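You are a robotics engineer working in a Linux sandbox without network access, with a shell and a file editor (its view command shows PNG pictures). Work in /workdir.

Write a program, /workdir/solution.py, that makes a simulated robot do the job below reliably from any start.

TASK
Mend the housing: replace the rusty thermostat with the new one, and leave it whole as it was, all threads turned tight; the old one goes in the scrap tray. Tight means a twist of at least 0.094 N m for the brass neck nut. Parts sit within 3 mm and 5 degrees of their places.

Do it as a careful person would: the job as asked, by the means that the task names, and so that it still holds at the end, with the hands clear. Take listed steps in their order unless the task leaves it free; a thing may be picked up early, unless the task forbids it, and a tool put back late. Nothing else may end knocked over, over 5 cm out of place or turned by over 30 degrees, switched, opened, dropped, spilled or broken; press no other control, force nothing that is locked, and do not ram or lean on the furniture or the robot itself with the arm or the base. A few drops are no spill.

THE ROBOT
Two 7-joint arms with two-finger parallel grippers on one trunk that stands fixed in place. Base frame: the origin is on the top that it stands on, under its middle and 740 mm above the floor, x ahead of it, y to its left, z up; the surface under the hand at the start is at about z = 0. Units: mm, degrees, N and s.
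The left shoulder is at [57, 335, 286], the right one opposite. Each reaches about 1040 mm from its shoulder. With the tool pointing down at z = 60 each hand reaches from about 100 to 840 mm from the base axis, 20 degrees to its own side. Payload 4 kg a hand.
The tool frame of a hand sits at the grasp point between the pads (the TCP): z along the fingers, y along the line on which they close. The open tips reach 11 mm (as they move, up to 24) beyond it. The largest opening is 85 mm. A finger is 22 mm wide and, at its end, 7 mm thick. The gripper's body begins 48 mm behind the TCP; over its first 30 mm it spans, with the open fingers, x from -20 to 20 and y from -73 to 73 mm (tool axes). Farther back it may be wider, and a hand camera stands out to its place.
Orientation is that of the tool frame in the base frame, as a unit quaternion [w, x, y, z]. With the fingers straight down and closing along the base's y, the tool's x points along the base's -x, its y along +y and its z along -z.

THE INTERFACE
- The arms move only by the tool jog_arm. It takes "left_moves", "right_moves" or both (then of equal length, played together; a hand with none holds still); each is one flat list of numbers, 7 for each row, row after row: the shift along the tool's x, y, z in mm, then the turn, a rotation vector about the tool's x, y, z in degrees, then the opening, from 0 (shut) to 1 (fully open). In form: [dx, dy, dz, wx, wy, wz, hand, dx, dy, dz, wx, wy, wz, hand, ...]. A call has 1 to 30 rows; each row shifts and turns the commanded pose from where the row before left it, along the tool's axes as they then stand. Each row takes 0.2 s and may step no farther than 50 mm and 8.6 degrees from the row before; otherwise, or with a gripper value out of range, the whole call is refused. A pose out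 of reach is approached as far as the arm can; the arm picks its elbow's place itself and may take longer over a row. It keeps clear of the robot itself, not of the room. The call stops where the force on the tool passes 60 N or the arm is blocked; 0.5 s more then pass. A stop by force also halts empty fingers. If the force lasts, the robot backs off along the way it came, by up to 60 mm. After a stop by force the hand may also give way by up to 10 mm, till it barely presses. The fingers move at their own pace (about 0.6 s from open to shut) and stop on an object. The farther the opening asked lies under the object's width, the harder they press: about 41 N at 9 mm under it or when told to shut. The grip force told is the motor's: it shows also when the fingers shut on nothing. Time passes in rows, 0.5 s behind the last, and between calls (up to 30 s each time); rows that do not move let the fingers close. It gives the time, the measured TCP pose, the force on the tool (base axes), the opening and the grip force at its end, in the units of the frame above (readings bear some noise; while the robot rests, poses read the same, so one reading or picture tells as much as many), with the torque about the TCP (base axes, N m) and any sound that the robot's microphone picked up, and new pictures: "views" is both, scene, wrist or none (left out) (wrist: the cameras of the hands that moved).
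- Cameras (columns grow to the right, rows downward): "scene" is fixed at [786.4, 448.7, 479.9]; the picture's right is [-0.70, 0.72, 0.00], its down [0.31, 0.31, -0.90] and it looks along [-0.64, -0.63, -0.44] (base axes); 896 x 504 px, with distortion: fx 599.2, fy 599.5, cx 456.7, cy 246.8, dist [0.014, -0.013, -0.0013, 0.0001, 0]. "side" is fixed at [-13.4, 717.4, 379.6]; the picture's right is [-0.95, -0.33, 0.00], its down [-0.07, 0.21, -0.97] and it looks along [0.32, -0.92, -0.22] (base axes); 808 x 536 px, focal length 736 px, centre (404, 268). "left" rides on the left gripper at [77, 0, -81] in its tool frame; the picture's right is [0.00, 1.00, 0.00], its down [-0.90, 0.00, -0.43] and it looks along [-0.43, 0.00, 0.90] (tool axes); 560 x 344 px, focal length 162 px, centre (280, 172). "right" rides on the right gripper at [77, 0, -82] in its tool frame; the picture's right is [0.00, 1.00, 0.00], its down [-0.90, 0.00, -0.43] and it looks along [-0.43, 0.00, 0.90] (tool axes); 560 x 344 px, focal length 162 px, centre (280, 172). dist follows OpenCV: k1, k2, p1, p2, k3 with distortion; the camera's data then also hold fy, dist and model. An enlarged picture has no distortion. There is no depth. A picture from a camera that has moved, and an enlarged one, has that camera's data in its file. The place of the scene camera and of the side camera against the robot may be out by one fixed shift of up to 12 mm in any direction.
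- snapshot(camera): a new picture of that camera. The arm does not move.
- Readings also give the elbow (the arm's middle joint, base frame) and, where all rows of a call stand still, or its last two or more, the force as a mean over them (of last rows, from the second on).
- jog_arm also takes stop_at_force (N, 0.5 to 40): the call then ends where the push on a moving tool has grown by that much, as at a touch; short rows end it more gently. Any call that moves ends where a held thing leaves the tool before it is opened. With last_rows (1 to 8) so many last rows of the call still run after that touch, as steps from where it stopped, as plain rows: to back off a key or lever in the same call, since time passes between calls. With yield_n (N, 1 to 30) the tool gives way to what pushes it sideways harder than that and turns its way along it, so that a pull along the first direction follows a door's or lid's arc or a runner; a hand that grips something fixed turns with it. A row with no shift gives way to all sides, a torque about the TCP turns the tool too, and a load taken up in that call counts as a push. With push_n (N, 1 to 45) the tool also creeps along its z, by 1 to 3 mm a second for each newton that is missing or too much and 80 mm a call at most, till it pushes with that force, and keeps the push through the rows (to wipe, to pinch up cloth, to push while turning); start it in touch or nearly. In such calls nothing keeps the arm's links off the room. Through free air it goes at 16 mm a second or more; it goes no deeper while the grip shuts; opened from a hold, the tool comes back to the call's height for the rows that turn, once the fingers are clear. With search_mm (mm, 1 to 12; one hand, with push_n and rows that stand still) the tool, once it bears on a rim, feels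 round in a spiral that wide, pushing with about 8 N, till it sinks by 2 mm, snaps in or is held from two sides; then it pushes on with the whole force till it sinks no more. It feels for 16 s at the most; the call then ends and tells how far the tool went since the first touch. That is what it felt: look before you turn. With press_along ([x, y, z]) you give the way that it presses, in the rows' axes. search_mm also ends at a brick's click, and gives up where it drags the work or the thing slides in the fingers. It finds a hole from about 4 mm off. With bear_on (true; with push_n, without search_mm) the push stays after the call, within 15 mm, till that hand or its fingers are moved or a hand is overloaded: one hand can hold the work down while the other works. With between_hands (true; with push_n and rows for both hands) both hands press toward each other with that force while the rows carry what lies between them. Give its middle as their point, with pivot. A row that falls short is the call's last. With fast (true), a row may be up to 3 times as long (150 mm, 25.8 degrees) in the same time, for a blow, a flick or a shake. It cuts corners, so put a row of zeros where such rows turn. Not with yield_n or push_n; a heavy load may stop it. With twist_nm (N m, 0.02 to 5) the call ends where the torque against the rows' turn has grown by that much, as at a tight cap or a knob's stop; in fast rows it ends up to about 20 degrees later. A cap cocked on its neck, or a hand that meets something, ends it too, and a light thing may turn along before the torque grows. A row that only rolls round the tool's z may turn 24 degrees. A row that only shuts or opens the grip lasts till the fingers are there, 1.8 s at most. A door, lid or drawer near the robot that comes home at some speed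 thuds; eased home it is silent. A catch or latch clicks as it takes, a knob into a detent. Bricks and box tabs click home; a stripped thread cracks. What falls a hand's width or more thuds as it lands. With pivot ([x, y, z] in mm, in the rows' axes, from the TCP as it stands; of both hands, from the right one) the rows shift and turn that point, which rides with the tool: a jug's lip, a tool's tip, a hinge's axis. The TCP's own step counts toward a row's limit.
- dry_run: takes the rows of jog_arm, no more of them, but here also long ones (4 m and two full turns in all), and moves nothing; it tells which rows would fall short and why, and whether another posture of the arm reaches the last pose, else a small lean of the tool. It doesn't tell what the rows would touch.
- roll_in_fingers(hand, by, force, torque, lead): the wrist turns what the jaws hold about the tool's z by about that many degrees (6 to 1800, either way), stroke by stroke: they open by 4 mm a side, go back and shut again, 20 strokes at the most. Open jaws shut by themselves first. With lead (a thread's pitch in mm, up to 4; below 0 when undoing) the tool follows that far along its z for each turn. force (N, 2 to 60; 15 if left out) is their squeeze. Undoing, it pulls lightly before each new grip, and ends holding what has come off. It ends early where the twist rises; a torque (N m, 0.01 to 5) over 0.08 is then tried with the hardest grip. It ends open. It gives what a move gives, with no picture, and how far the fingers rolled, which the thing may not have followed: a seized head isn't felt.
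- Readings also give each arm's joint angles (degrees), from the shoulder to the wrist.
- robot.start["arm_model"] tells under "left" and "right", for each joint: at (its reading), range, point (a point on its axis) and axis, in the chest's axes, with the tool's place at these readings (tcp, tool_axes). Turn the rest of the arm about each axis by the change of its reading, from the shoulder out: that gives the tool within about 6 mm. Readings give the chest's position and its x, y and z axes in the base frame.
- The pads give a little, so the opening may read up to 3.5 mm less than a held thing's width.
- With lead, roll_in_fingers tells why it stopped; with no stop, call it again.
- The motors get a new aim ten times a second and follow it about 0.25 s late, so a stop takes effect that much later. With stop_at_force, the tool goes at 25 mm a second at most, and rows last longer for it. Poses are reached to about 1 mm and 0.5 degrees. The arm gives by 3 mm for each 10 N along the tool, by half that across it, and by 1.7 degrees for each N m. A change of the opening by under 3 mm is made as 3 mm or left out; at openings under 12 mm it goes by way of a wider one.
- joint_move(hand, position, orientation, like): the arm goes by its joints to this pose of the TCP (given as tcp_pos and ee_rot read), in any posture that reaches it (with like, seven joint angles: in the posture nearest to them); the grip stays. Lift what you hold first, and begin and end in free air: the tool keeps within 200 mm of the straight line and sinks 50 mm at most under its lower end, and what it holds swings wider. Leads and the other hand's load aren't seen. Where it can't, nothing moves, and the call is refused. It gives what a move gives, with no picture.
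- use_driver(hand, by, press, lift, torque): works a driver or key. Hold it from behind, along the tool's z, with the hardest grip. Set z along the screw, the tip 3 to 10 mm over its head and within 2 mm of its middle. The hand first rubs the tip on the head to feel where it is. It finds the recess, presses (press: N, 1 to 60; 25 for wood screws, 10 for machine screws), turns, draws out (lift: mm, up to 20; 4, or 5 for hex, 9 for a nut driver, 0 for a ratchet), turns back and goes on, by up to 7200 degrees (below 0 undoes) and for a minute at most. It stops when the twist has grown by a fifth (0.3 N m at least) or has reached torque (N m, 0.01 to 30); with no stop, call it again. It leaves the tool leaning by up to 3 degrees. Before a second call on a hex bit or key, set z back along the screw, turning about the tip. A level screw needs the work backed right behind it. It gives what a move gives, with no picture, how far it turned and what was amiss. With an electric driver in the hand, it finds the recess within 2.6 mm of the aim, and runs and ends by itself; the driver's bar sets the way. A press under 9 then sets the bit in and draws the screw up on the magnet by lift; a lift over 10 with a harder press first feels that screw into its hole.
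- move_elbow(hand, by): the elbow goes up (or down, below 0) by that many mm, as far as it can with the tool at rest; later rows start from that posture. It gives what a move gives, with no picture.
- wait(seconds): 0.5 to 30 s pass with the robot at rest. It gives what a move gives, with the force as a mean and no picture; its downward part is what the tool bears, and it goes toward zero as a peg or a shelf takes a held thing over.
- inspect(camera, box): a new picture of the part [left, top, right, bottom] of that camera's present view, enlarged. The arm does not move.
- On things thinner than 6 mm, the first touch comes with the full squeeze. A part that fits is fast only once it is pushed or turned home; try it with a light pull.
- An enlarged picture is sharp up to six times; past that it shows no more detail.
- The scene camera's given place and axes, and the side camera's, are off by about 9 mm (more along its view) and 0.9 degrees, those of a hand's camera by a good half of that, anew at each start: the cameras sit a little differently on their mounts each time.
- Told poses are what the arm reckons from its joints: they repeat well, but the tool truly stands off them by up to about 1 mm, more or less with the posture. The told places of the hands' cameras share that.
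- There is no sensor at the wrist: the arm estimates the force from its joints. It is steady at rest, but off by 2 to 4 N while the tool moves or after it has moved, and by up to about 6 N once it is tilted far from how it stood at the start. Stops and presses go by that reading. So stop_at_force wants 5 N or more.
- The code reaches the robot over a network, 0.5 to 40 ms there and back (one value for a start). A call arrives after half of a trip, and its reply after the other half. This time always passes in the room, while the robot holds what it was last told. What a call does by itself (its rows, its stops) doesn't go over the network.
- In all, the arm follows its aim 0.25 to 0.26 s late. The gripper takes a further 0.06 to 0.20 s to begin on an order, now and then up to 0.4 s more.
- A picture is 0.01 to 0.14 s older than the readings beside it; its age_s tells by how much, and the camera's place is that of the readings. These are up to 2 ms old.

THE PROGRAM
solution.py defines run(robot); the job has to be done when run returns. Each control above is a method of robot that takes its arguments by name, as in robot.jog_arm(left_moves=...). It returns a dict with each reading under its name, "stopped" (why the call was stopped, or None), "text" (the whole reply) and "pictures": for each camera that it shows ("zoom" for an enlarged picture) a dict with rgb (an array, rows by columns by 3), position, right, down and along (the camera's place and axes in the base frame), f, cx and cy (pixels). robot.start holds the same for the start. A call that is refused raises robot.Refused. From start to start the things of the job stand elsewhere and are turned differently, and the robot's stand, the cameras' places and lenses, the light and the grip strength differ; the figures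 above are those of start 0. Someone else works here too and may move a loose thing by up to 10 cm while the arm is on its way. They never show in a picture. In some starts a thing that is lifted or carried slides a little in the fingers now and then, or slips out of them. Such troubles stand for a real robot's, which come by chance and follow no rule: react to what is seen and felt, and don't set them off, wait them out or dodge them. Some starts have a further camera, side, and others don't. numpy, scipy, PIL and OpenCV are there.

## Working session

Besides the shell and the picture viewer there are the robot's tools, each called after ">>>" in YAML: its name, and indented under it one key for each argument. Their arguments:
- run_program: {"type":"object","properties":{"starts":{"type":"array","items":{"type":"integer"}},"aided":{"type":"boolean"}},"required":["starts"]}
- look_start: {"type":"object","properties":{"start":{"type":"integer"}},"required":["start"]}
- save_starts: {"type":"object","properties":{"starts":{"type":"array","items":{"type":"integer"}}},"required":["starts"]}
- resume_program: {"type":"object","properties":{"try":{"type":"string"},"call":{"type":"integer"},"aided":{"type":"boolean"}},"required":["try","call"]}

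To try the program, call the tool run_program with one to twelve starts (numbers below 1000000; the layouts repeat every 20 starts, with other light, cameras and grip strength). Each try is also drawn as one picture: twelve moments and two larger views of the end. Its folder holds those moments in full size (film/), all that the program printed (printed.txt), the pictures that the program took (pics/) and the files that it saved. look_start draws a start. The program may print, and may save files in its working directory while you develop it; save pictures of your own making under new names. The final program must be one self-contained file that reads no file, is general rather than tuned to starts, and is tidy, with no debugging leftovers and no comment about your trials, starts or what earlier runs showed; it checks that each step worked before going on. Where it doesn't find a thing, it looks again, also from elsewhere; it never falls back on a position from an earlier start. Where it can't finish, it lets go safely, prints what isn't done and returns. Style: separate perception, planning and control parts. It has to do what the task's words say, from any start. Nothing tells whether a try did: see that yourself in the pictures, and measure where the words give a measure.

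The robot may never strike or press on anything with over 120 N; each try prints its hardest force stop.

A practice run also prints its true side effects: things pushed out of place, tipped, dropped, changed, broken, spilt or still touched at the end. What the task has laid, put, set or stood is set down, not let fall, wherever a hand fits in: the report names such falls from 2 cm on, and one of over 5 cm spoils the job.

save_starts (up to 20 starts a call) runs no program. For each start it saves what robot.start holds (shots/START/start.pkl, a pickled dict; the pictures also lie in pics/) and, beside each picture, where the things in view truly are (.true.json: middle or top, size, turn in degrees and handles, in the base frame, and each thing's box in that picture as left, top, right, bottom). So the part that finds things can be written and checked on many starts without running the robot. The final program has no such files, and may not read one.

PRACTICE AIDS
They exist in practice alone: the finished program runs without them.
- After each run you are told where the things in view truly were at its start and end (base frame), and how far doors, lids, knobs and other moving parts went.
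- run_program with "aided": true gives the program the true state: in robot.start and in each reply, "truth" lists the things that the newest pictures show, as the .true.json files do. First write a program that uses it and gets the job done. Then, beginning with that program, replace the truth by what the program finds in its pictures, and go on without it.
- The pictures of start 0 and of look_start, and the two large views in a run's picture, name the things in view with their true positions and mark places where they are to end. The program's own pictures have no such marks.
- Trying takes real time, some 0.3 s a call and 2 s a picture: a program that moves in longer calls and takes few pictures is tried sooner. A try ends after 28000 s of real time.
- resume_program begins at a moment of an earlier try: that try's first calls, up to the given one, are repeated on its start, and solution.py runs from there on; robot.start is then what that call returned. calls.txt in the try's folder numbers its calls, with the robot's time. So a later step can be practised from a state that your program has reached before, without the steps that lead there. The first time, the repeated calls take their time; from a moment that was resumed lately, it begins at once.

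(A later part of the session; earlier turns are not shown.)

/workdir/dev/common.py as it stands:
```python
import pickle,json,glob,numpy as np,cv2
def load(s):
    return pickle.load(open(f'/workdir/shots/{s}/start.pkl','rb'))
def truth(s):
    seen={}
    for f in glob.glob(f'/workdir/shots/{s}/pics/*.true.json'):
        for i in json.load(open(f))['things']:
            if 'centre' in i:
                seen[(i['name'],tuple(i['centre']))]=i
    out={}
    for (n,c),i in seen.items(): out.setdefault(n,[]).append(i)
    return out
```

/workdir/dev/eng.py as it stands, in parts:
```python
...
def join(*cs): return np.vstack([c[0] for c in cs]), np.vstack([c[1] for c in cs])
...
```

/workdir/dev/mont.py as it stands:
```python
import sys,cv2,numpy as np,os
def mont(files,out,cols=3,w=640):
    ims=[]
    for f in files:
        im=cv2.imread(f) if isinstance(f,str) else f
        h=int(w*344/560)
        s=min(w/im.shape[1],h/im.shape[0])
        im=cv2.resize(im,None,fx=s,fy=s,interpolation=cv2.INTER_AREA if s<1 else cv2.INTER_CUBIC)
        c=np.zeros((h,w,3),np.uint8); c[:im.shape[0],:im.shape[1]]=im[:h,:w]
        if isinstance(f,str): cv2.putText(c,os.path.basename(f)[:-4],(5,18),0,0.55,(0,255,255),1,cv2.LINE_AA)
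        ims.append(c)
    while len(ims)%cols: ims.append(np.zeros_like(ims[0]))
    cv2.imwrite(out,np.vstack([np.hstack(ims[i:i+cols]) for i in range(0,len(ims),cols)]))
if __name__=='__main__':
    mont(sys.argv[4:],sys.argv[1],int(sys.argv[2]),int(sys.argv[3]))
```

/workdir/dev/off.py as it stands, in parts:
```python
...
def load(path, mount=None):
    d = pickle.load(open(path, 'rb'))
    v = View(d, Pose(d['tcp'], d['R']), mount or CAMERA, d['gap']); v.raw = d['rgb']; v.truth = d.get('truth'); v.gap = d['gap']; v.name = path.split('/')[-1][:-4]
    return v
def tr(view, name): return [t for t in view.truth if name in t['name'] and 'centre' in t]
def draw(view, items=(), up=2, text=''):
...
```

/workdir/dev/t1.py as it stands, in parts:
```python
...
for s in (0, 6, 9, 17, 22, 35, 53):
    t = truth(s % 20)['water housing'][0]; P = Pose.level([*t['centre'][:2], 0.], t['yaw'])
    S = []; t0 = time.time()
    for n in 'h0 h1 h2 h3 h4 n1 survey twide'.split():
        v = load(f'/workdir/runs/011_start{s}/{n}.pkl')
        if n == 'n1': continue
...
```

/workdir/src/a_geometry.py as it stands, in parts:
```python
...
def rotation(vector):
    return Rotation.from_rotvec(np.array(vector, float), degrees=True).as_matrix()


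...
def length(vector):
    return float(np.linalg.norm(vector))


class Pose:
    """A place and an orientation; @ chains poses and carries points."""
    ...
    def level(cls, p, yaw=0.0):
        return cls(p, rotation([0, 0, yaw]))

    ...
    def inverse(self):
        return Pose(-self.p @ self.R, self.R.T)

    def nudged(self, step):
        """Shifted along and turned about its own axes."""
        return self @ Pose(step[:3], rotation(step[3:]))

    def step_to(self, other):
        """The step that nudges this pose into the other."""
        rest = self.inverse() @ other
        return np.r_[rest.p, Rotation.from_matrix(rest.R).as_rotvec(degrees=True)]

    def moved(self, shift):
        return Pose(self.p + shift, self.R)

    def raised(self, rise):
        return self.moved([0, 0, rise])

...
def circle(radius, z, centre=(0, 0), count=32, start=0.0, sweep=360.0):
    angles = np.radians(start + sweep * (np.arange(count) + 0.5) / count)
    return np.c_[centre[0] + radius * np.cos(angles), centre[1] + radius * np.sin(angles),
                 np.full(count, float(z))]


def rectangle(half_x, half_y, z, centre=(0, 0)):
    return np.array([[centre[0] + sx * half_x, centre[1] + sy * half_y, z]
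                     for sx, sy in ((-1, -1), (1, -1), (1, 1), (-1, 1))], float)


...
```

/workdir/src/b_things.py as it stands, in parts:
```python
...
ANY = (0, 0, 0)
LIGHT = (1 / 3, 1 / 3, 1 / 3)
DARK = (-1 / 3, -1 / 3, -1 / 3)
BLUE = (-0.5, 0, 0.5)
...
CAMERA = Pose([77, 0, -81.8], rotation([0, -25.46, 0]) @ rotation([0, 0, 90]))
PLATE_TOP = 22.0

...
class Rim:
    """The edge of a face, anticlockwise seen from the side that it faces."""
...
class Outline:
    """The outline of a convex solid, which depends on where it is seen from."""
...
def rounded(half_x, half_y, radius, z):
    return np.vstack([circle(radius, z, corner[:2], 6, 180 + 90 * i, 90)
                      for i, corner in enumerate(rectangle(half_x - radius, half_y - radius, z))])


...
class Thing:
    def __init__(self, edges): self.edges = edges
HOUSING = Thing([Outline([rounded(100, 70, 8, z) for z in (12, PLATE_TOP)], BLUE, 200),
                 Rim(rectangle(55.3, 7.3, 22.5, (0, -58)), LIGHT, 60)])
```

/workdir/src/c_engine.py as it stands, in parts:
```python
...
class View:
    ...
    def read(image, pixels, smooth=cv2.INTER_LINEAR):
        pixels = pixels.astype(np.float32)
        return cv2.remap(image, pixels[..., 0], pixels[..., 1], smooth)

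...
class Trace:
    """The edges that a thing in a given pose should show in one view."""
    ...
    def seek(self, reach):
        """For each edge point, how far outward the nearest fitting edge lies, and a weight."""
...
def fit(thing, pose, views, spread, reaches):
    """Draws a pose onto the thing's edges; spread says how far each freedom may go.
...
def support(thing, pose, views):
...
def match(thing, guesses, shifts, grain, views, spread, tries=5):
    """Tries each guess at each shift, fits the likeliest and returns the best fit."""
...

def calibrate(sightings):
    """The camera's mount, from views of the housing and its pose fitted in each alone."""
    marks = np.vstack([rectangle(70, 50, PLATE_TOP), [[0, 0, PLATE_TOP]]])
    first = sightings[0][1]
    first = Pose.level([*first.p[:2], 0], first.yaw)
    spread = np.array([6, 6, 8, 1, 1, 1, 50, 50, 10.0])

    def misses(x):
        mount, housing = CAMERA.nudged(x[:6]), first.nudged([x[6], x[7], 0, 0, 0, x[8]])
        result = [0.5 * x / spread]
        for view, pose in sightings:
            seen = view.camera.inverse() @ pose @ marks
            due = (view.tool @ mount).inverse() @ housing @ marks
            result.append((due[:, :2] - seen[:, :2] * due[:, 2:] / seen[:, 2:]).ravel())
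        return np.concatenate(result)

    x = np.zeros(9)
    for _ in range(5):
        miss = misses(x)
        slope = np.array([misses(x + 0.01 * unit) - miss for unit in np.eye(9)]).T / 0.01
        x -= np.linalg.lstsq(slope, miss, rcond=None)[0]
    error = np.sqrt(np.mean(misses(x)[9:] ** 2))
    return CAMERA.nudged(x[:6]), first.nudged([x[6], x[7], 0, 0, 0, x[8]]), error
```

View /workdir/dev/m.png

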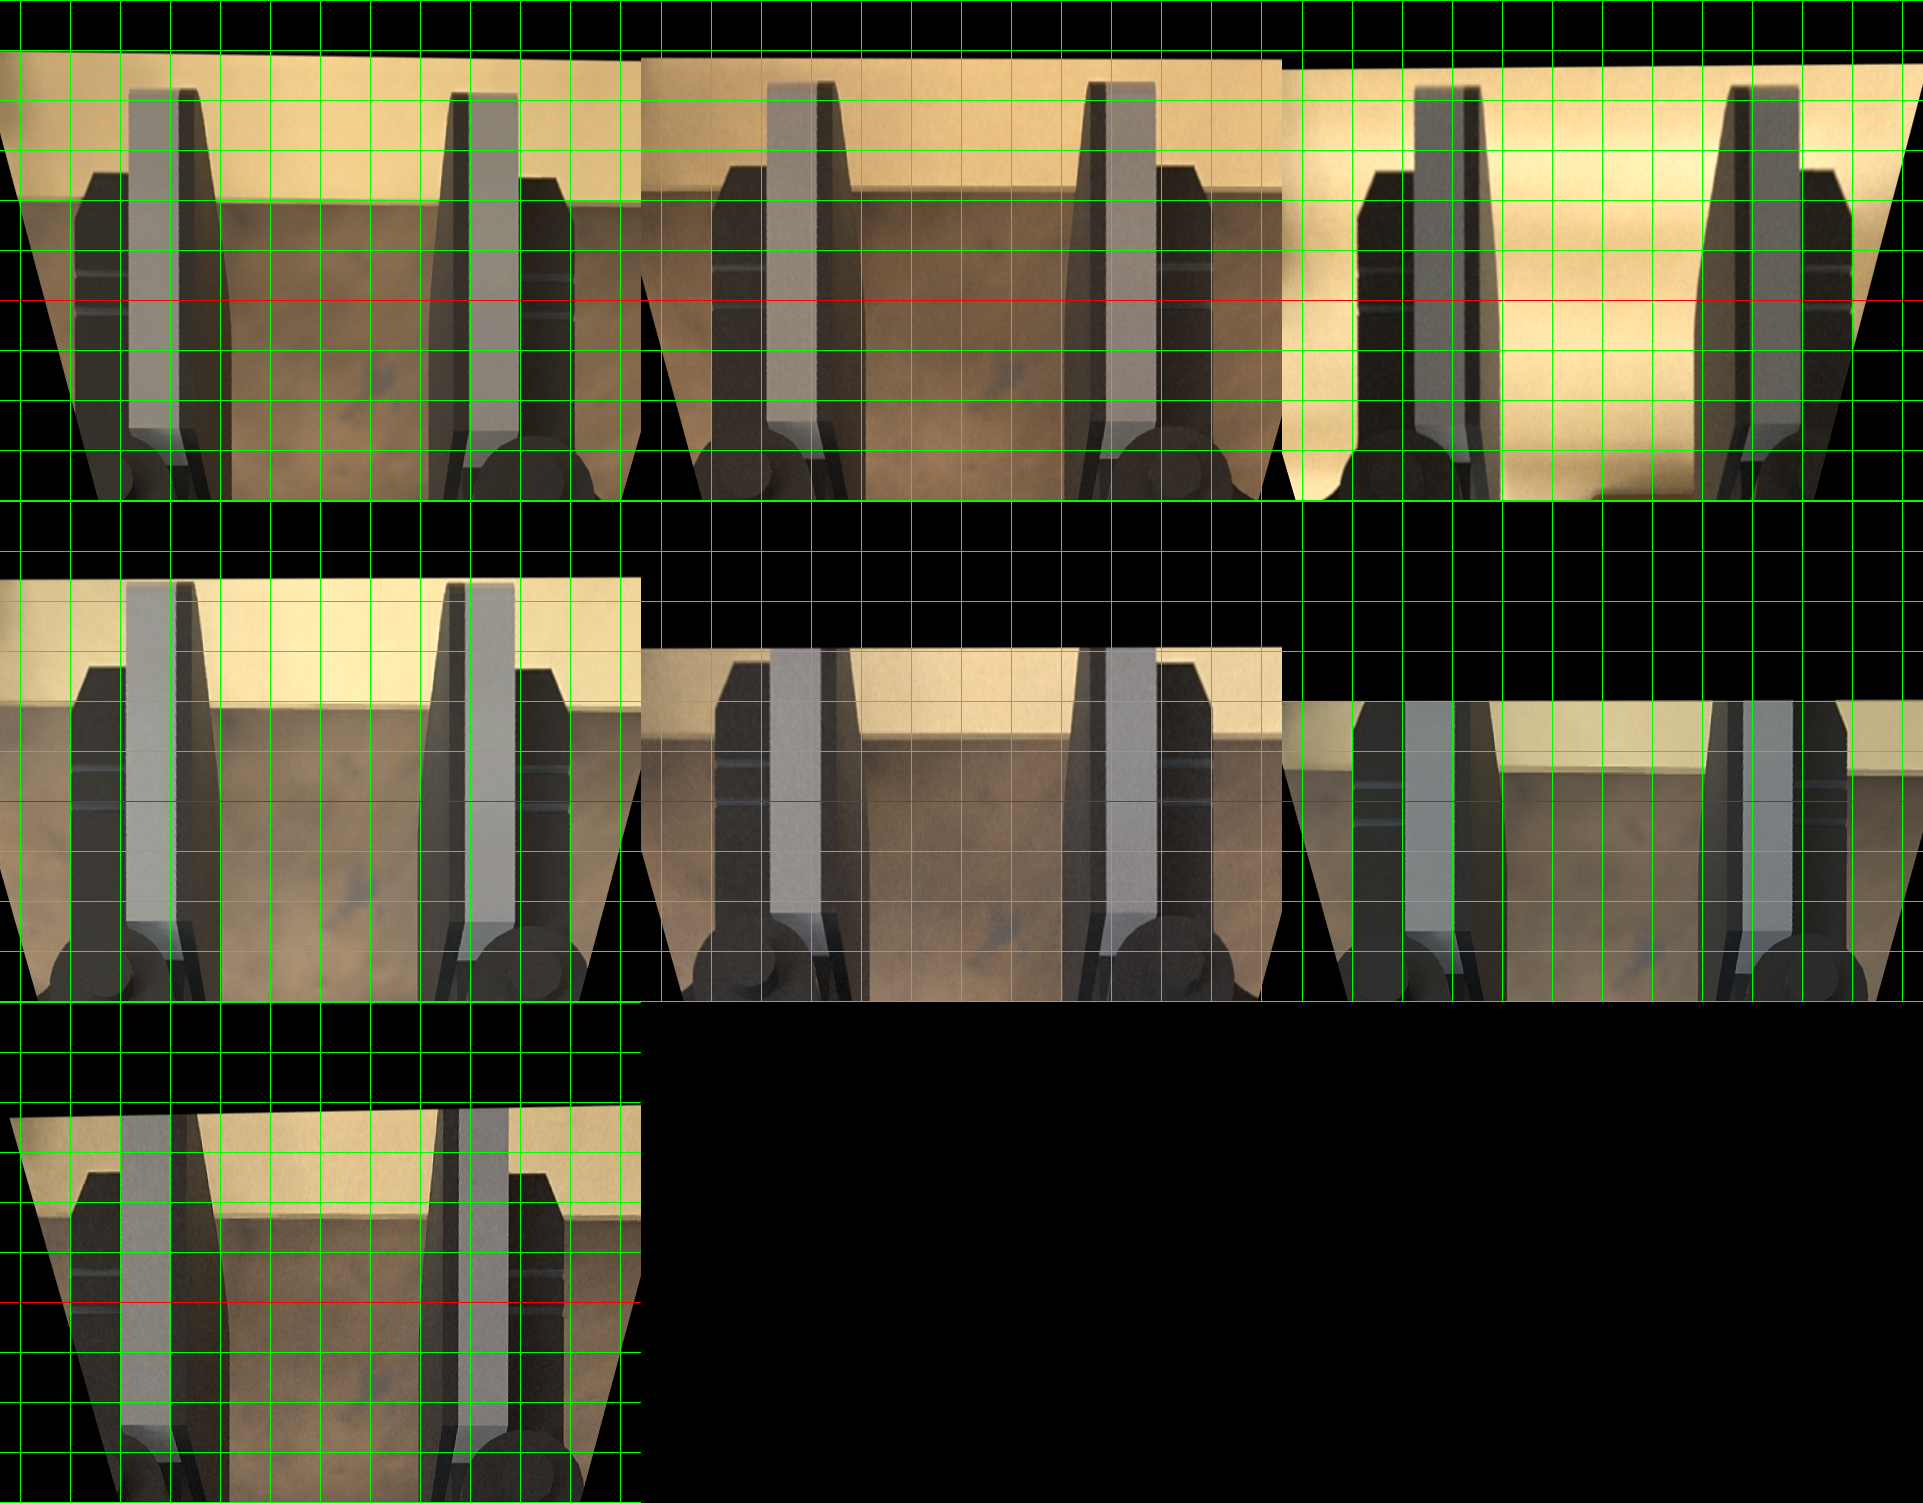

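```bash
cd /workdir
cat > dev/gauge.py <<'EOF'
exec(open('/workdir/dev/off.py').read())
from scipy.optimize import least_squares
MM = pickle.load(open('/workdir/dev/mounts.pkl', 'rb'))
MOUNT = {s: Pose(*v[:2]) for s, v in MM.items()}; HP = {s: Pose(*v[2:]) for s, v in MM.items()}
def gauge(build, dims, groups, dsig=3., reaches=(2, 1.2, .8, .5, .4, .4), noise=.25):
    """groups: list of (pose, spread, views); every view has its own lateral jitter"""
    names = list(dims); d0 = np.array([dims[k] for k in names], float); nd = len(d0)
    sig = [np.full(nd, dsig)] + [np.maximum(g[1], 1e-4) for g in groups] + [np.full(2, noise + 1e-4) for g in groups for v in g[2]]
    sig = np.concatenate(sig); x = np.zeros(len(sig))
    def state(x):
        th = build(**dict(zip(names, d0 + x[:nd]))); k = nd + 6 * len(groups); out = []
        for i, (p, _, vs) in enumerate(groups):
            for v in vs:
                out.append((th, p.nudged(x[nd + 6 * i:nd + 6 * i + 6]).moved([*x[k:k + 2], 0]), v, list(range(nd)) + list(range(nd + 6 * i, nd + 6 * i + 6)) + [k, k + 1])); k += 2
        return out
    for reach in reaches:
        st = state(x); alt = [state(x + .005 * e) for e in np.eye(len(x))]; J = []; Rr = []; W = []
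        for n, (th, p, v, idx) in enumerate(st):
            t = Trace(th, p, v); f, w = t.seek(reach); j = np.zeros((len(f), len(x)))
            for i in idx:
                t2 = Trace(*alt[i][n][:3])
                if len(t2.pixels) == len(f): j[:, i] = np.clip(((t2.pixels - t.pixels) * t.outward).sum(1) / .005 / t.scale, -5, 5)
            J.append(j); Rr.append(f / t.scale); W.append(w)
        J, r, w = np.vstack(J), np.concatenate(Rr), np.concatenate(W); dx = np.zeros(len(x))
        for s in np.geomspace(reach / 1.5, max(reach / 5, .15), 8):
            tw = w / (1 + ((r - J @ dx) / s) ** 2) ** 2 / (2 * s) ** 2
            A = J.T @ (J * tw[:, None]) + np.diag(sig ** -2.); dx = np.linalg.solve(A, J.T @ (tw * r) - x / sig ** 2)
        x += dx
    err = np.sqrt(np.diag(np.linalg.inv(A)))
    print('  '.join(f'{k}={a:.2f}({e:.2f})' for k, a, e in zip(names, d0 + x[:nd], err)))
    st = state(x); print('support', np.array([support(th, p, [v]) for th, p, v, _ in st]))
    print('poses', x[nd:nd + 6 * len(groups)].reshape(-1, 6))
    return st
def sheet(st, out='/workdir/dev/m.png', cols=3, w=660):
    mont([draw(v, [(th, p)]) for th, p, v, _ in st], out, cols, w)
def R(run, name, s=0): return load(f'/workdir/runs/{run}_start{s}/{name}.pkl', MOUNT[s])
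EOF
cat > dev/t3.py <<'EOF'
exec(open('/workdir/dev/gauge.py').read())
SS = (0, 6, 9, 17, 22, 35, 53)
print('housing')
def b(cr, lx, ly, lc, lz, r, nz, hx, hy): return Thing([Outline([rounded(hx, hy, cr, z) for z in (12, 22)], BLUE, 200), Rim(rectangle(lx, ly, lz, (0, lc)), LIGHT, 60)] + [Rim(circle(r, nz, (x, 0)), DARK, 16) for x in (-55, 55)])
st = gauge(lambda **k: b(hx=100, **k), dict(cr=8, lx=55.3, ly=7.3, lc=-58, lz=22.5, r=3.9, nz=88, hy=70), [(HP[s], [1, 1, 0, 0, 0, .5], [R('011', n, s) for n in 'h0 h1 h2 h3 h4 n1 n-1'.split()]) for s in SS])
print('fingers')
def fingers(a, b, z0, z1, x=11):
    return Thing([Rim([[x, y0, z1], [x, y0, z0], [x, y1, z0], [x, y1, z1]], LIGHT, 40, (1, 0, 0), False) for y0, y1 in ((a, b), (-b, -a))])
V = [R('011', 'f30', s) for s in SS]
st = gauge(lambda **k: fingers(z1=11, **k), dict(a=14.5, b=19.5, z0=-12.3), [(v.tool, [0, .5, .5, .3, .3, .3], [v]) for v in V for v.clear[:] in [1]], noise=0)
sheet(st)
EOF
python3 dev/t3.py
```

```text
housing
cr=8.47(0.08)  lx=55.04(0.03)  ly=7.12(0.01)  lc=-57.89(0.01)  lz=23.39(0.05)  r=4.17(0.01)  nz=87.00(0.04)  hy=69.96(0.01)
support [0.82 0.81 0.9  0.85 0.86 0.05 0.43 0.93 0.89 0.88 0.87 0.88 0.24 0.49 0.8  0.91 0.85 0.89 0.86 0.15 0.4  0.93 0.86 0.87 0.86 0.89 0.15 0.43 0.89 0.82 0.89 0.84 0.87 0.18 0.42 0.92 0.86 0.9  0.86 0.83 0.12 0.39 0.9
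 0.86 0.91 0.87 0.88 0.09 0.38]
poses [[-0.02 -0.04 -0.   -0.   -0.   -0.03]
 [-0.11  0.03 -0.    0.   -0.   -0.04]
 [-0.09  0.02 -0.    0.   -0.   -0.03]
 [-0.03 -0.01  0.    0.   -0.    0.04]
 [ 0.04  0.05 -0.    0.    0.    0.  ]
 [-0.05  0.03  0.   -0.   -0.    0.02]
 [-0.04  0.03  0.    0.   -0.    0.06]]
fingers
a=14.41(0.02)  b=19.41(0.02)  z0=-12.43(0.20)
support [0.99 1.   0.95 1.   0.9  1.   1.  ]
poses [[ 0.    0.3  -0.38 -0.04  0.05  0.09]
 [ 0.   -0.01  0.28 -0.   -0.06  0.03]
 [-0.    0.44  0.06  0.03 -0.    0.01]
 [ 0.   -0.    0.38 -0.02 -0.06  0.04]
 [-0.    0.19 -0.04 -0.    0.01 -0.01]
 [-0.   -0.36 -0.44 -0.04  0.09 -0.06]
 [-0.   -0.59  0.13 -0.07 -0.   -0.02]]
```

```bash
cd /workdir; python3 - <<'EOF'
import re
p='src/b_things.py'; s=open(p).read()
s=s.replace('PLATE_TOP = 22.0','PLATE_TOP = 23.0')
s=s[:s.index('HOUSING = Thing')]+'''HOUSING = Thing([Outline([rounded(100, 70, 8.5, z) for z in (12, PLATE_TOP)], BLUE, 200),
                 Rim(rectangle(55.05, 7.1, 24.4, (0, -57.9)), LIGHT, 60)])
'''
open(p,'w').write(s)
EOF
cat > dev/t4.py <<'EOF'
exec(open('/workdir/dev/gauge.py').read())
SS = (0, 6, 9, 17, 22, 35, 53)
for s in SS: MOUNT[s] = MOUNT[s].moved([0, 0, -1])
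def fingers(a, b, z0, z1, z2, c, x=11):
    E = []
    for k in (1, -1):
        f = lambda pts, cue, n: Rim([[x, k * y, z] for y, z in pts][::k], cue, n, (1, 0, 0), False)
        E += [f([(a, 17), (a, z0)], LIGHT, 14), f([(a + 1, z0), (b - 1, z0)], ANY, 5), f([(b, z0), (b, 10)], LIGHT, 12), f([(b - .5, z1), (a - .5, z1)], ANY, 6), f([(b + 3, z2), (b + .5, z2)], DARK, 4), f([(c, -5), (c, 6)], DARK, 6)]
    return Thing(E)
V = [R('011', 'f30', s) for s in SS]
st = gauge(lambda **k: fingers(**k), dict(a=14.5, b=19.5, z0=-13.4, z1=20.5, z2=12, c=25), [(v.tool, [0, .5, .5, .3, .3, .3], [v]) for v in V for v.clear[:] in [1]], noise=0)
sheet(st)
EOF
python3 dev/t4.py
```

```text
a=14.42(0.03)  b=19.41(0.03)  z0=-13.40(0.20)  z1=20.44(0.24)  z2=12.01(0.22)  c=24.92(0.05)
support [0.99 0.99 0.91 1.   0.82 0.95 0.96]
poses [[ 0.    0.33 -0.47 -0.12  0.01  0.21]
 [ 0.   -0.    0.34  0.01  0.07 -0.02]
 [-0.    0.43  0.01  0.07 -0.03 -0.06]
 [ 0.   -0.01  0.37 -0.02 -0.04  0.09]
 [-0.    0.22  0.15  0.   -0.   -0.02]
 [-0.   -0.37 -0.47 -0.03  0.1  -0.04]
 [-0.   -0.59  0.07 -0.07 -0.08 -0.  ]]
```

View /workdir/dev/m.png

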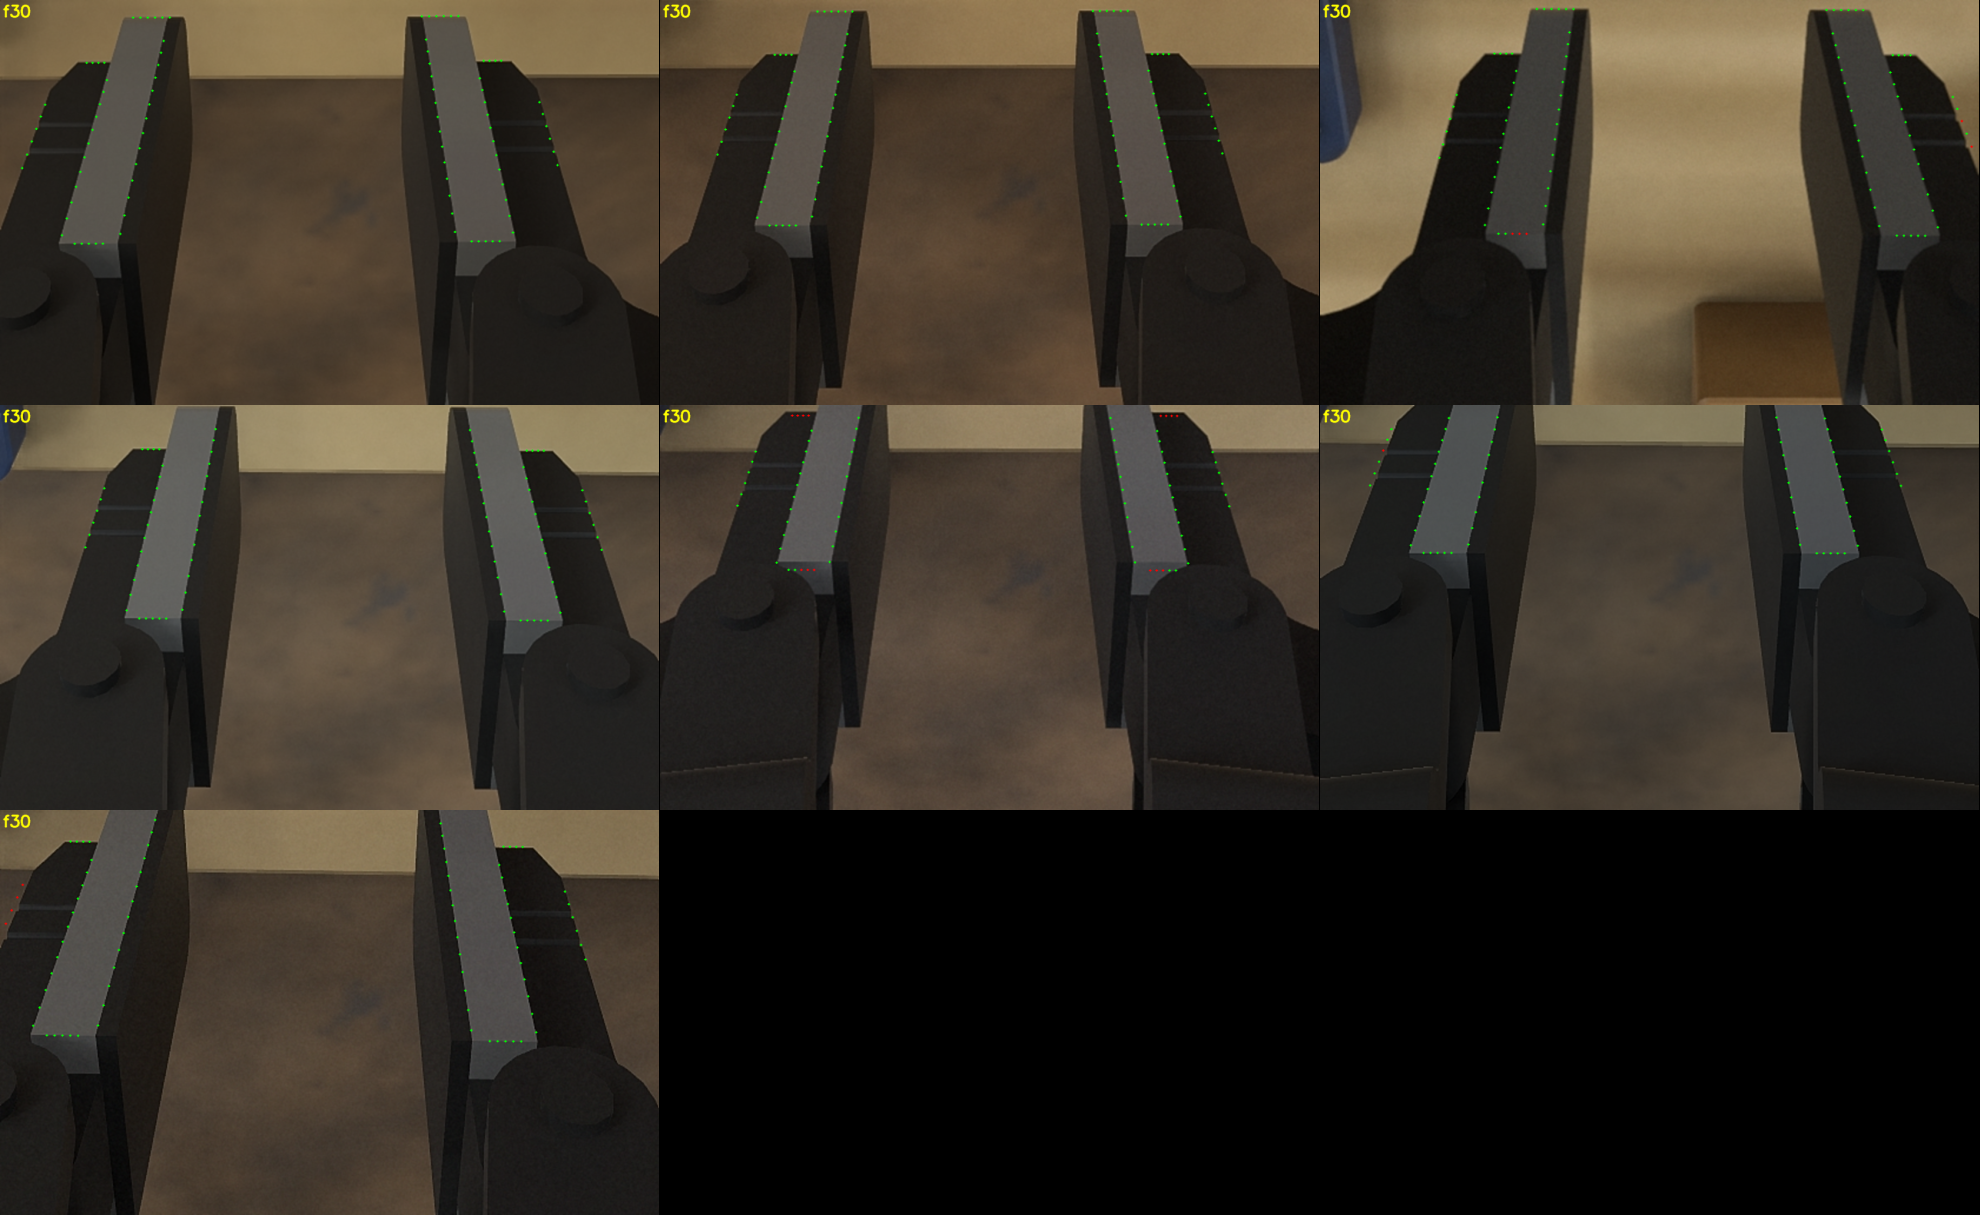

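```bash
cd /workdir; python3 - <<'EOF'
p='src/b_things.py'; s=open(p).read()
s+='''

def finger_edges(side):
    """The face of one finger that its camera sees, at an opening of CHECK_GAP."""
    lines = [((14.4, 17), (14.4, -13.4), LIGHT, 14), ((15.4, -13.4), (18.4, -13.4), ANY, 6),
             ((19.4, -13.4), (19.4, 10), LIGHT, 12), ((18.9, 20.4), (13.9, 20.4), ANY, 8),
             ((22.4, 12), (19.9, 12), DARK, 5), ((24.9, -5), (24.9, 6), DARK, 6)]
    return [Rim([[11, side * y, z] for y, z in (a, b)][::side], cue, count, (1, 0, 0), False)
            for a, b, cue, count in lines]


CHECK_GAP = 25.5
FINGERS = Thing(finger_edges(1) + finger_edges(-1))
'''
open(p,'w').write(s)
p='src/c_engine.py'; s=open(p).read()
s=s[:s.index('def calibrate')]+'''def grid(xs, ys, zs=(0,)):
    return box(xs, ys, zs)


def span(half, step):
    count = int(np.ceil(half / step))
    return np.arange(-count, count + 1) * step


def calibrate(sightings, fingers=None):
    """The camera's mount, the housing's pose and the error left in each view.

    Each sighting is a view and the pose fitted in it alone: of the housing, or of the fingers.
    """
    plate, pads = rectangle(70, 50, PLATE_TOP), box([11], [0], [-12, 18])
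    first = Pose.level([*sightings[0][1].p[:2], 0], sightings[0][1].yaw)
    spread = np.array([6, 6, 8, 1, 1, 1, 50, 50, 10.0])

    def solved(x):
        return CAMERA.nudged(x[:6]), first.nudged([x[6], x[7], 0, 0, 0, x[8]])

    def miss(view, pose, due_pose, marks, mount):
        seen = view.camera.inverse() @ pose @ marks
        due = (view.tool @ mount).inverse() @ due_pose @ marks
        return (due[:, :2] - seen[:, :2] * due[:, 2:] / seen[:, 2:]).ravel()

    def misses(x):
        mount, housing = solved(x)
        parts = [miss(view, pose, housing, plate, mount) for view, pose in sightings]
        if fingers:
            parts.append(4 * miss(*fingers, fingers[0].tool, pads, mount))
        return np.concatenate(parts + [0.5 * x / spread])

    x = np.zeros(9)
    for _ in range(5):
        now = misses(x)
        slope = np.array([misses(x + 0.01 * unit) - now for unit in np.eye(9)]).T / 0.01
        x -= np.linalg.lstsq(slope, now, rcond=None)[0]
    errors = np.sqrt((misses(x)[:8 * len(sightings)].reshape(-1, 8) ** 2).mean(1))
    return (*solved(x), errors)
'''
s=s.replace('''def grid(xs, ys, zs=(0,)):
    return box(xs, ys, zs)


''','')
open(p,'w').write(s)
EOF
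cat > dev/t2.py <<'EOF'
exec(open('/workdir/dev/off.py').read())
M = {}; ims = []
for s in (0, 6, 9, 17, 22, 35, 53):
    t = truth(s % 20)['water housing'][0]; P = Pose.level([*t['centre'][:2], 0.], t['yaw'])
    S = []
    for n in 'h0 h1 h2 h3 h4 survey twide'.split():
        v = load(f'/workdir/runs/011_start{s}/{n}.pkl')
        p, q = fit(HOUSING, P, [v], [10, 10, 10, 1, 1, 2], [20, 12, 6, 3, 1.5, 1, .7])
        if q > .6: S.append((v, p))
    m, h, e = calibrate(S)
    v = load(f'/workdir/runs/011_start{s}/f30.pkl', m); v.clear[:] = 1
    p, q = match(FINGERS, [v.tool], box([0], span(3, .5), span(4, .5)) @ v.tool.R.T, .5, [v], [1, 1, 1, .5, .5, .5])
    m2, h, e2 = calibrate(S, (v, p)); M[s] = (m2.p, m2.R, h.p, h.R)
    print(s, m.p - CAMERA.p, m2.p - CAMERA.p, CAMERA.step_to(m2)[3:], P.step_to(h)[[0, 1, 5]], e2, '%.2f' % q, v.tool.step_to(p))
pickle.dump(M, open('/workdir/dev/mounts.pkl', 'wb'))
EOF
python3 dev/t2.py
cat > dev/t5.py <<'EOF'
exec(open('/workdir/dev/gauge.py').read())
SS = (0, 6, 9, 17, 22, 35, 53)
def b(ro, z0, z1, ri, zi, bx, by, bz, pr, pz, ly, lz, cr, cz):
    E = [Outline([circle(ro, z) for z in (z0, z1)], DARK, 60), Rim(circle(ri, zi), LIGHT, 60), Rim(rectangle(bx, by, bz), ANY, 40), Rim(circle(pr, pz), ANY, 12), Rim(circle(cr, cz), ANY, 30)]
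    for k in (1, -1):
        n = np.array([0, k * (bz - lz), ly - by]); n /= length(n)
        E += [Rim([[k * bx, k * by, bz], [k * bx, k * ly, lz]], ANY, 8, n, False), Rim([[-k * bx, k * ly, lz], [-k * bx, k * by, bz]], ANY, 8, n, False)]
    return Thing(E)
G = []
for s in (0, 9, 22, 35, 53):
    V = [R('011', n, s) for n in ('t0', 't1', 't2')]; t = tr(V[0], 'new th')[0]
    G.append((Pose.level(t['centre'], t['yaw']), [1, 1, 0, 0, 0, 1], V + ([R('014', 't_over')] if s == 0 else [])))
G.append((HP[0].raised(59.5), [1, 1, 1, 0, 0, 1], [R('014', 't_in')]))
G.append((HP[0].raised(59.5), [1, 1, 1, 0, 0, 1], [R('013', n) for n in 's0 s1 s2 s3 s_near'.split()] + [R('014', 'o_over')]))
st = gauge(b, dict(ro=27, z0=2, z1=4, ri=24.5, zi=4.5, bx=6, by=8.5, bz=22, pr=1.8, pz=23, ly=15, lz=8, cr=17, cz=4.5), G, reaches=(2, 2, 1.2, .8, .5, .4, .4))
sheet([st[i] for i in (0, 1, 3, 4, 7, 10, 13, 16, 17, 18, 21, 22)])
EOF
python3 dev/t5.py
```

```text
0 [ 3.24  3.55 -0.08] [3.43 3.   0.13] [-0.26  0.5   0.41] [-0.51 -1.23 -0.38] [0.28 0.41 0.13 0.19 0.19 0.23] 1.00 [ 0.29  0.31 -0.81 -0.08 -0.09  0.24]
6 [ 7.08  1.55 -3.68] [ 6.89  1.54 -3.75] [-0.83  0.21  0.03] [-0.08 -0.15  0.03] [0.14 0.12 0.19 0.19 0.22 0.25 0.3 ] 1.00 [ 0.2   0.03  0.01 -0.01  0.02 -0.07]
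9 [ 2.32 -3.89  0.48] [ 2.58 -4.29  0.65] [-0.44 -0.34 -0.2 ] [0.48 0.4  0.08] [0.23 0.21 0.14 0.11 0.26 0.28 0.47] 0.94 [-0.44  0.37  0.19  0.1   0.11 -0.04]
17 [ 3.73 -0.32 -2.87] [ 3.43 -0.33 -3.01] [-0.2  -0.55 -0.08] [ 0.82  0.7  -0.04] [0.19 0.24 0.12 0.23 0.12 0.17 0.19] 1.00 [ 0.06 -0.    0.37  0.   -0.05  0.09]
22 [ 3.85  1.3  -8.7 ] [ 3.13  0.99 -9.11] [-0.46 -0.19 -0.08] [-0.   -0.3   0.01] [0.42 0.28 0.19 0.2  0.23 0.32 0.41] 0.96 [-0.27  0.16  1.46  0.01 -0.14  0.02]
35 [-3.54  0.49 -4.14] [-2.95  1.14 -4.27] [-0.3   0.02 -0.14] [ 1.11 -0.6  -0.09] [0.2  0.23 0.28 0.17 0.31 0.14 0.3 ] 0.96 [-0.13 -0.6  -0.37 -0.04 -0.01 -0.05]
53 [-4.83  2.91  7.39] [-4.78  3.77  7.27] [-0.36 -0.41 -0.6 ] [ 0.2  -0.14 -0.16] [0.13 0.23 0.16 0.23 0.03 0.41 0.19] 0.97 [-0.07 -0.62  0.21 -0.08 -0.12  0.02]
ro=26.92(0.03)  z0=2.78(0.19)  z1=4.35(0.17)  ri=23.77(0.02)  zi=4.76(0.16)  bx=6.02(0.01)  by=8.98(0.02)  bz=22.11(0.15)  pr=1.89(0.02)  pz=22.63(0.15)  ly=14.81(1.14)  lz=7.92(2.78)  cr=16.98(0.02)  cz=4.75(0.17)
support [0.91 0.92 0.83 0.86 0.89 0.82 0.86 0.89 0.93 0.83 0.9  0.86 0.87 0.91 0.9  0.88 0.69 0.7  0.74 0.76 0.75 0.77 0.76]
poses [[-1.03 -0.04 -0.   -0.    0.   -0.16]
 [-0.1  -0.05 -0.   -0.    0.   -0.41]
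 [ 0.26 -0.05 -0.   -0.   -0.    0.22]
 [-1.16  0.05  0.    0.    0.    0.17]
 [ 0.06  0.26  0.   -0.   -0.   -0.26]
 [ 0.25  0.53  0.47 -0.   -0.    0.02]
 [ 0.22  0.69  0.05 -0.   -0.   -0.04]]
```

View /workdir/dev/m.png

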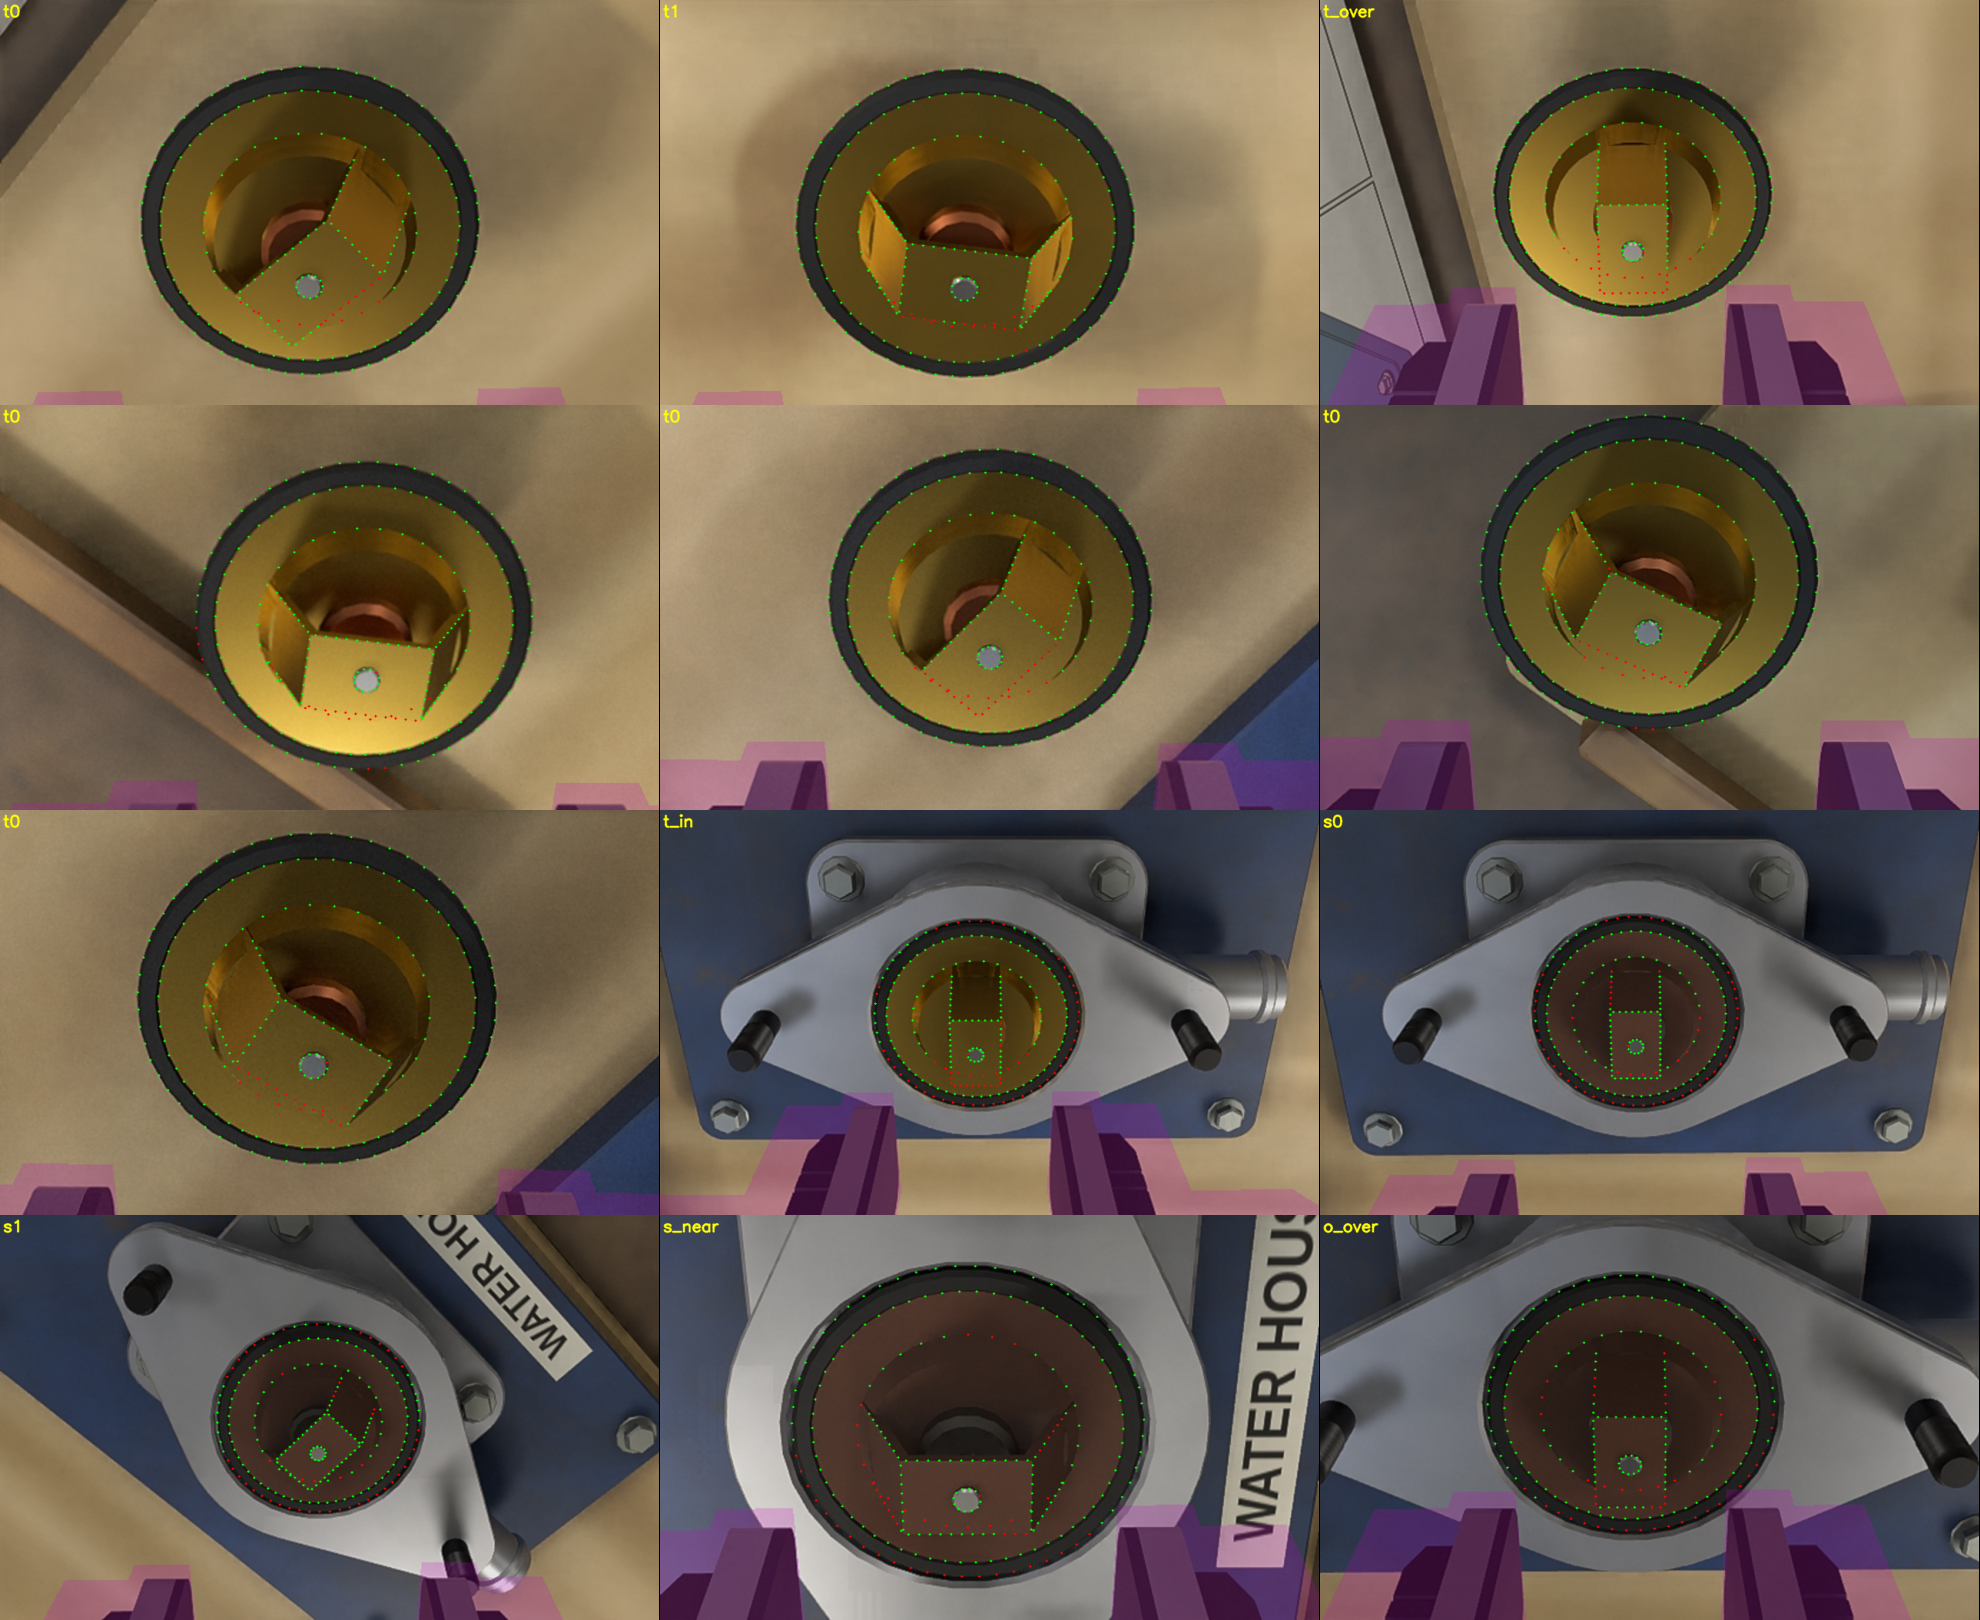

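```bash
cd /workdir; cat > dev/t6.py <<'EOF'
exec(open('/workdir/dev/gauge.py').read())
SS = (0, 6, 9, 17, 22, 35, 53)
def hull(P): return P[cv2.convexHull(P[:, :2].astype(np.float32), returnPoints=False)[:, 0]]
def flange(R, r, z): return hull(np.vstack([circle(R, z, count=48)] + [circle(r, z, (x, 0), 24) for x in (-55, 55)]))
def b(R, r, z0, z1, hr, my, mz, lean, mi, mo, br, bz, sr):
    M = Pose([0, my, mz], rotation([-lean, 0, 0]))
    E = [Outline([flange(R, r, z) for z in (z0, z1)], ANY, 120)] + [Rim(circle(hr, 0, (x, 0)), ANY, 16) for x in (-55, 55)]
    E += [Rim(M @ circle(mi, 0), DARK, 30, M.R[:, 2]), Outline([M @ circle(br, bz)], ANY, 40)]
    return Thing(E)
G = [(HP[s].raised(75), [1, 1, 0, 0, 0, 1], [R('011', n, s) for n in 'h0 h1 h2 h3 h4'.split()]) for s in (0, 6, 22)]
G.append((Pose.level([207, -206, 22], -90), [2, 2, 0, 0, 0, 1], [R('013', n) for n in ('k_let', 'k_laid')]))
v = R('013', 'k_lift'); G.append((HP[0].raised(95), [2, 2, 2, 0, 0, 1], [v]))
st = gauge(b, dict(R=37.5, r=12, z0=-9, z1=-.5, hr=4.75, my=27, mz=62, lean=35, mi=13, mo=16, br=18, bz=-4, sr=16), G, reaches=(6, 5, 4, 3, 2, 2, 1.2, .8, .5, .4, .4), dsig=5)
sheet([st[i] for i in (0, 1, 2, 3, 4, 7, 15, 16, 17)])
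EOF
python3 dev/t6.py
```

```text
R=36.68(0.04)  r=11.76(0.04)  z0=-1.92(0.20)  z1=-0.60(0.13)  hr=6.40(0.04)  my=25.19(0.03)  mz=63.89(0.07)  lean=35.26(0.09)  mi=13.59(0.02)  mo=16.00(5.00)  br=16.49(0.02)  bz=0.00(0.03)  sr=16.00(5.00)
support [0.71 0.71 0.75 0.79 0.72 0.61 0.71 0.69 0.81 0.71 0.62 0.72 0.73 0.8  0.74 0.56 0.4  0.55]
poses [[-0.36  0.46 -0.   -0.   -0.    0.04]
 [-0.09  0.08  0.    0.   -0.   -0.07]
 [-0.06  0.3  -0.    0.    0.    0.01]
 [-0.58 -0.09  0.   -0.   -0.   -0.04]
 [ 0.52  0.88 -0.45  0.   -0.    0.06]]
```

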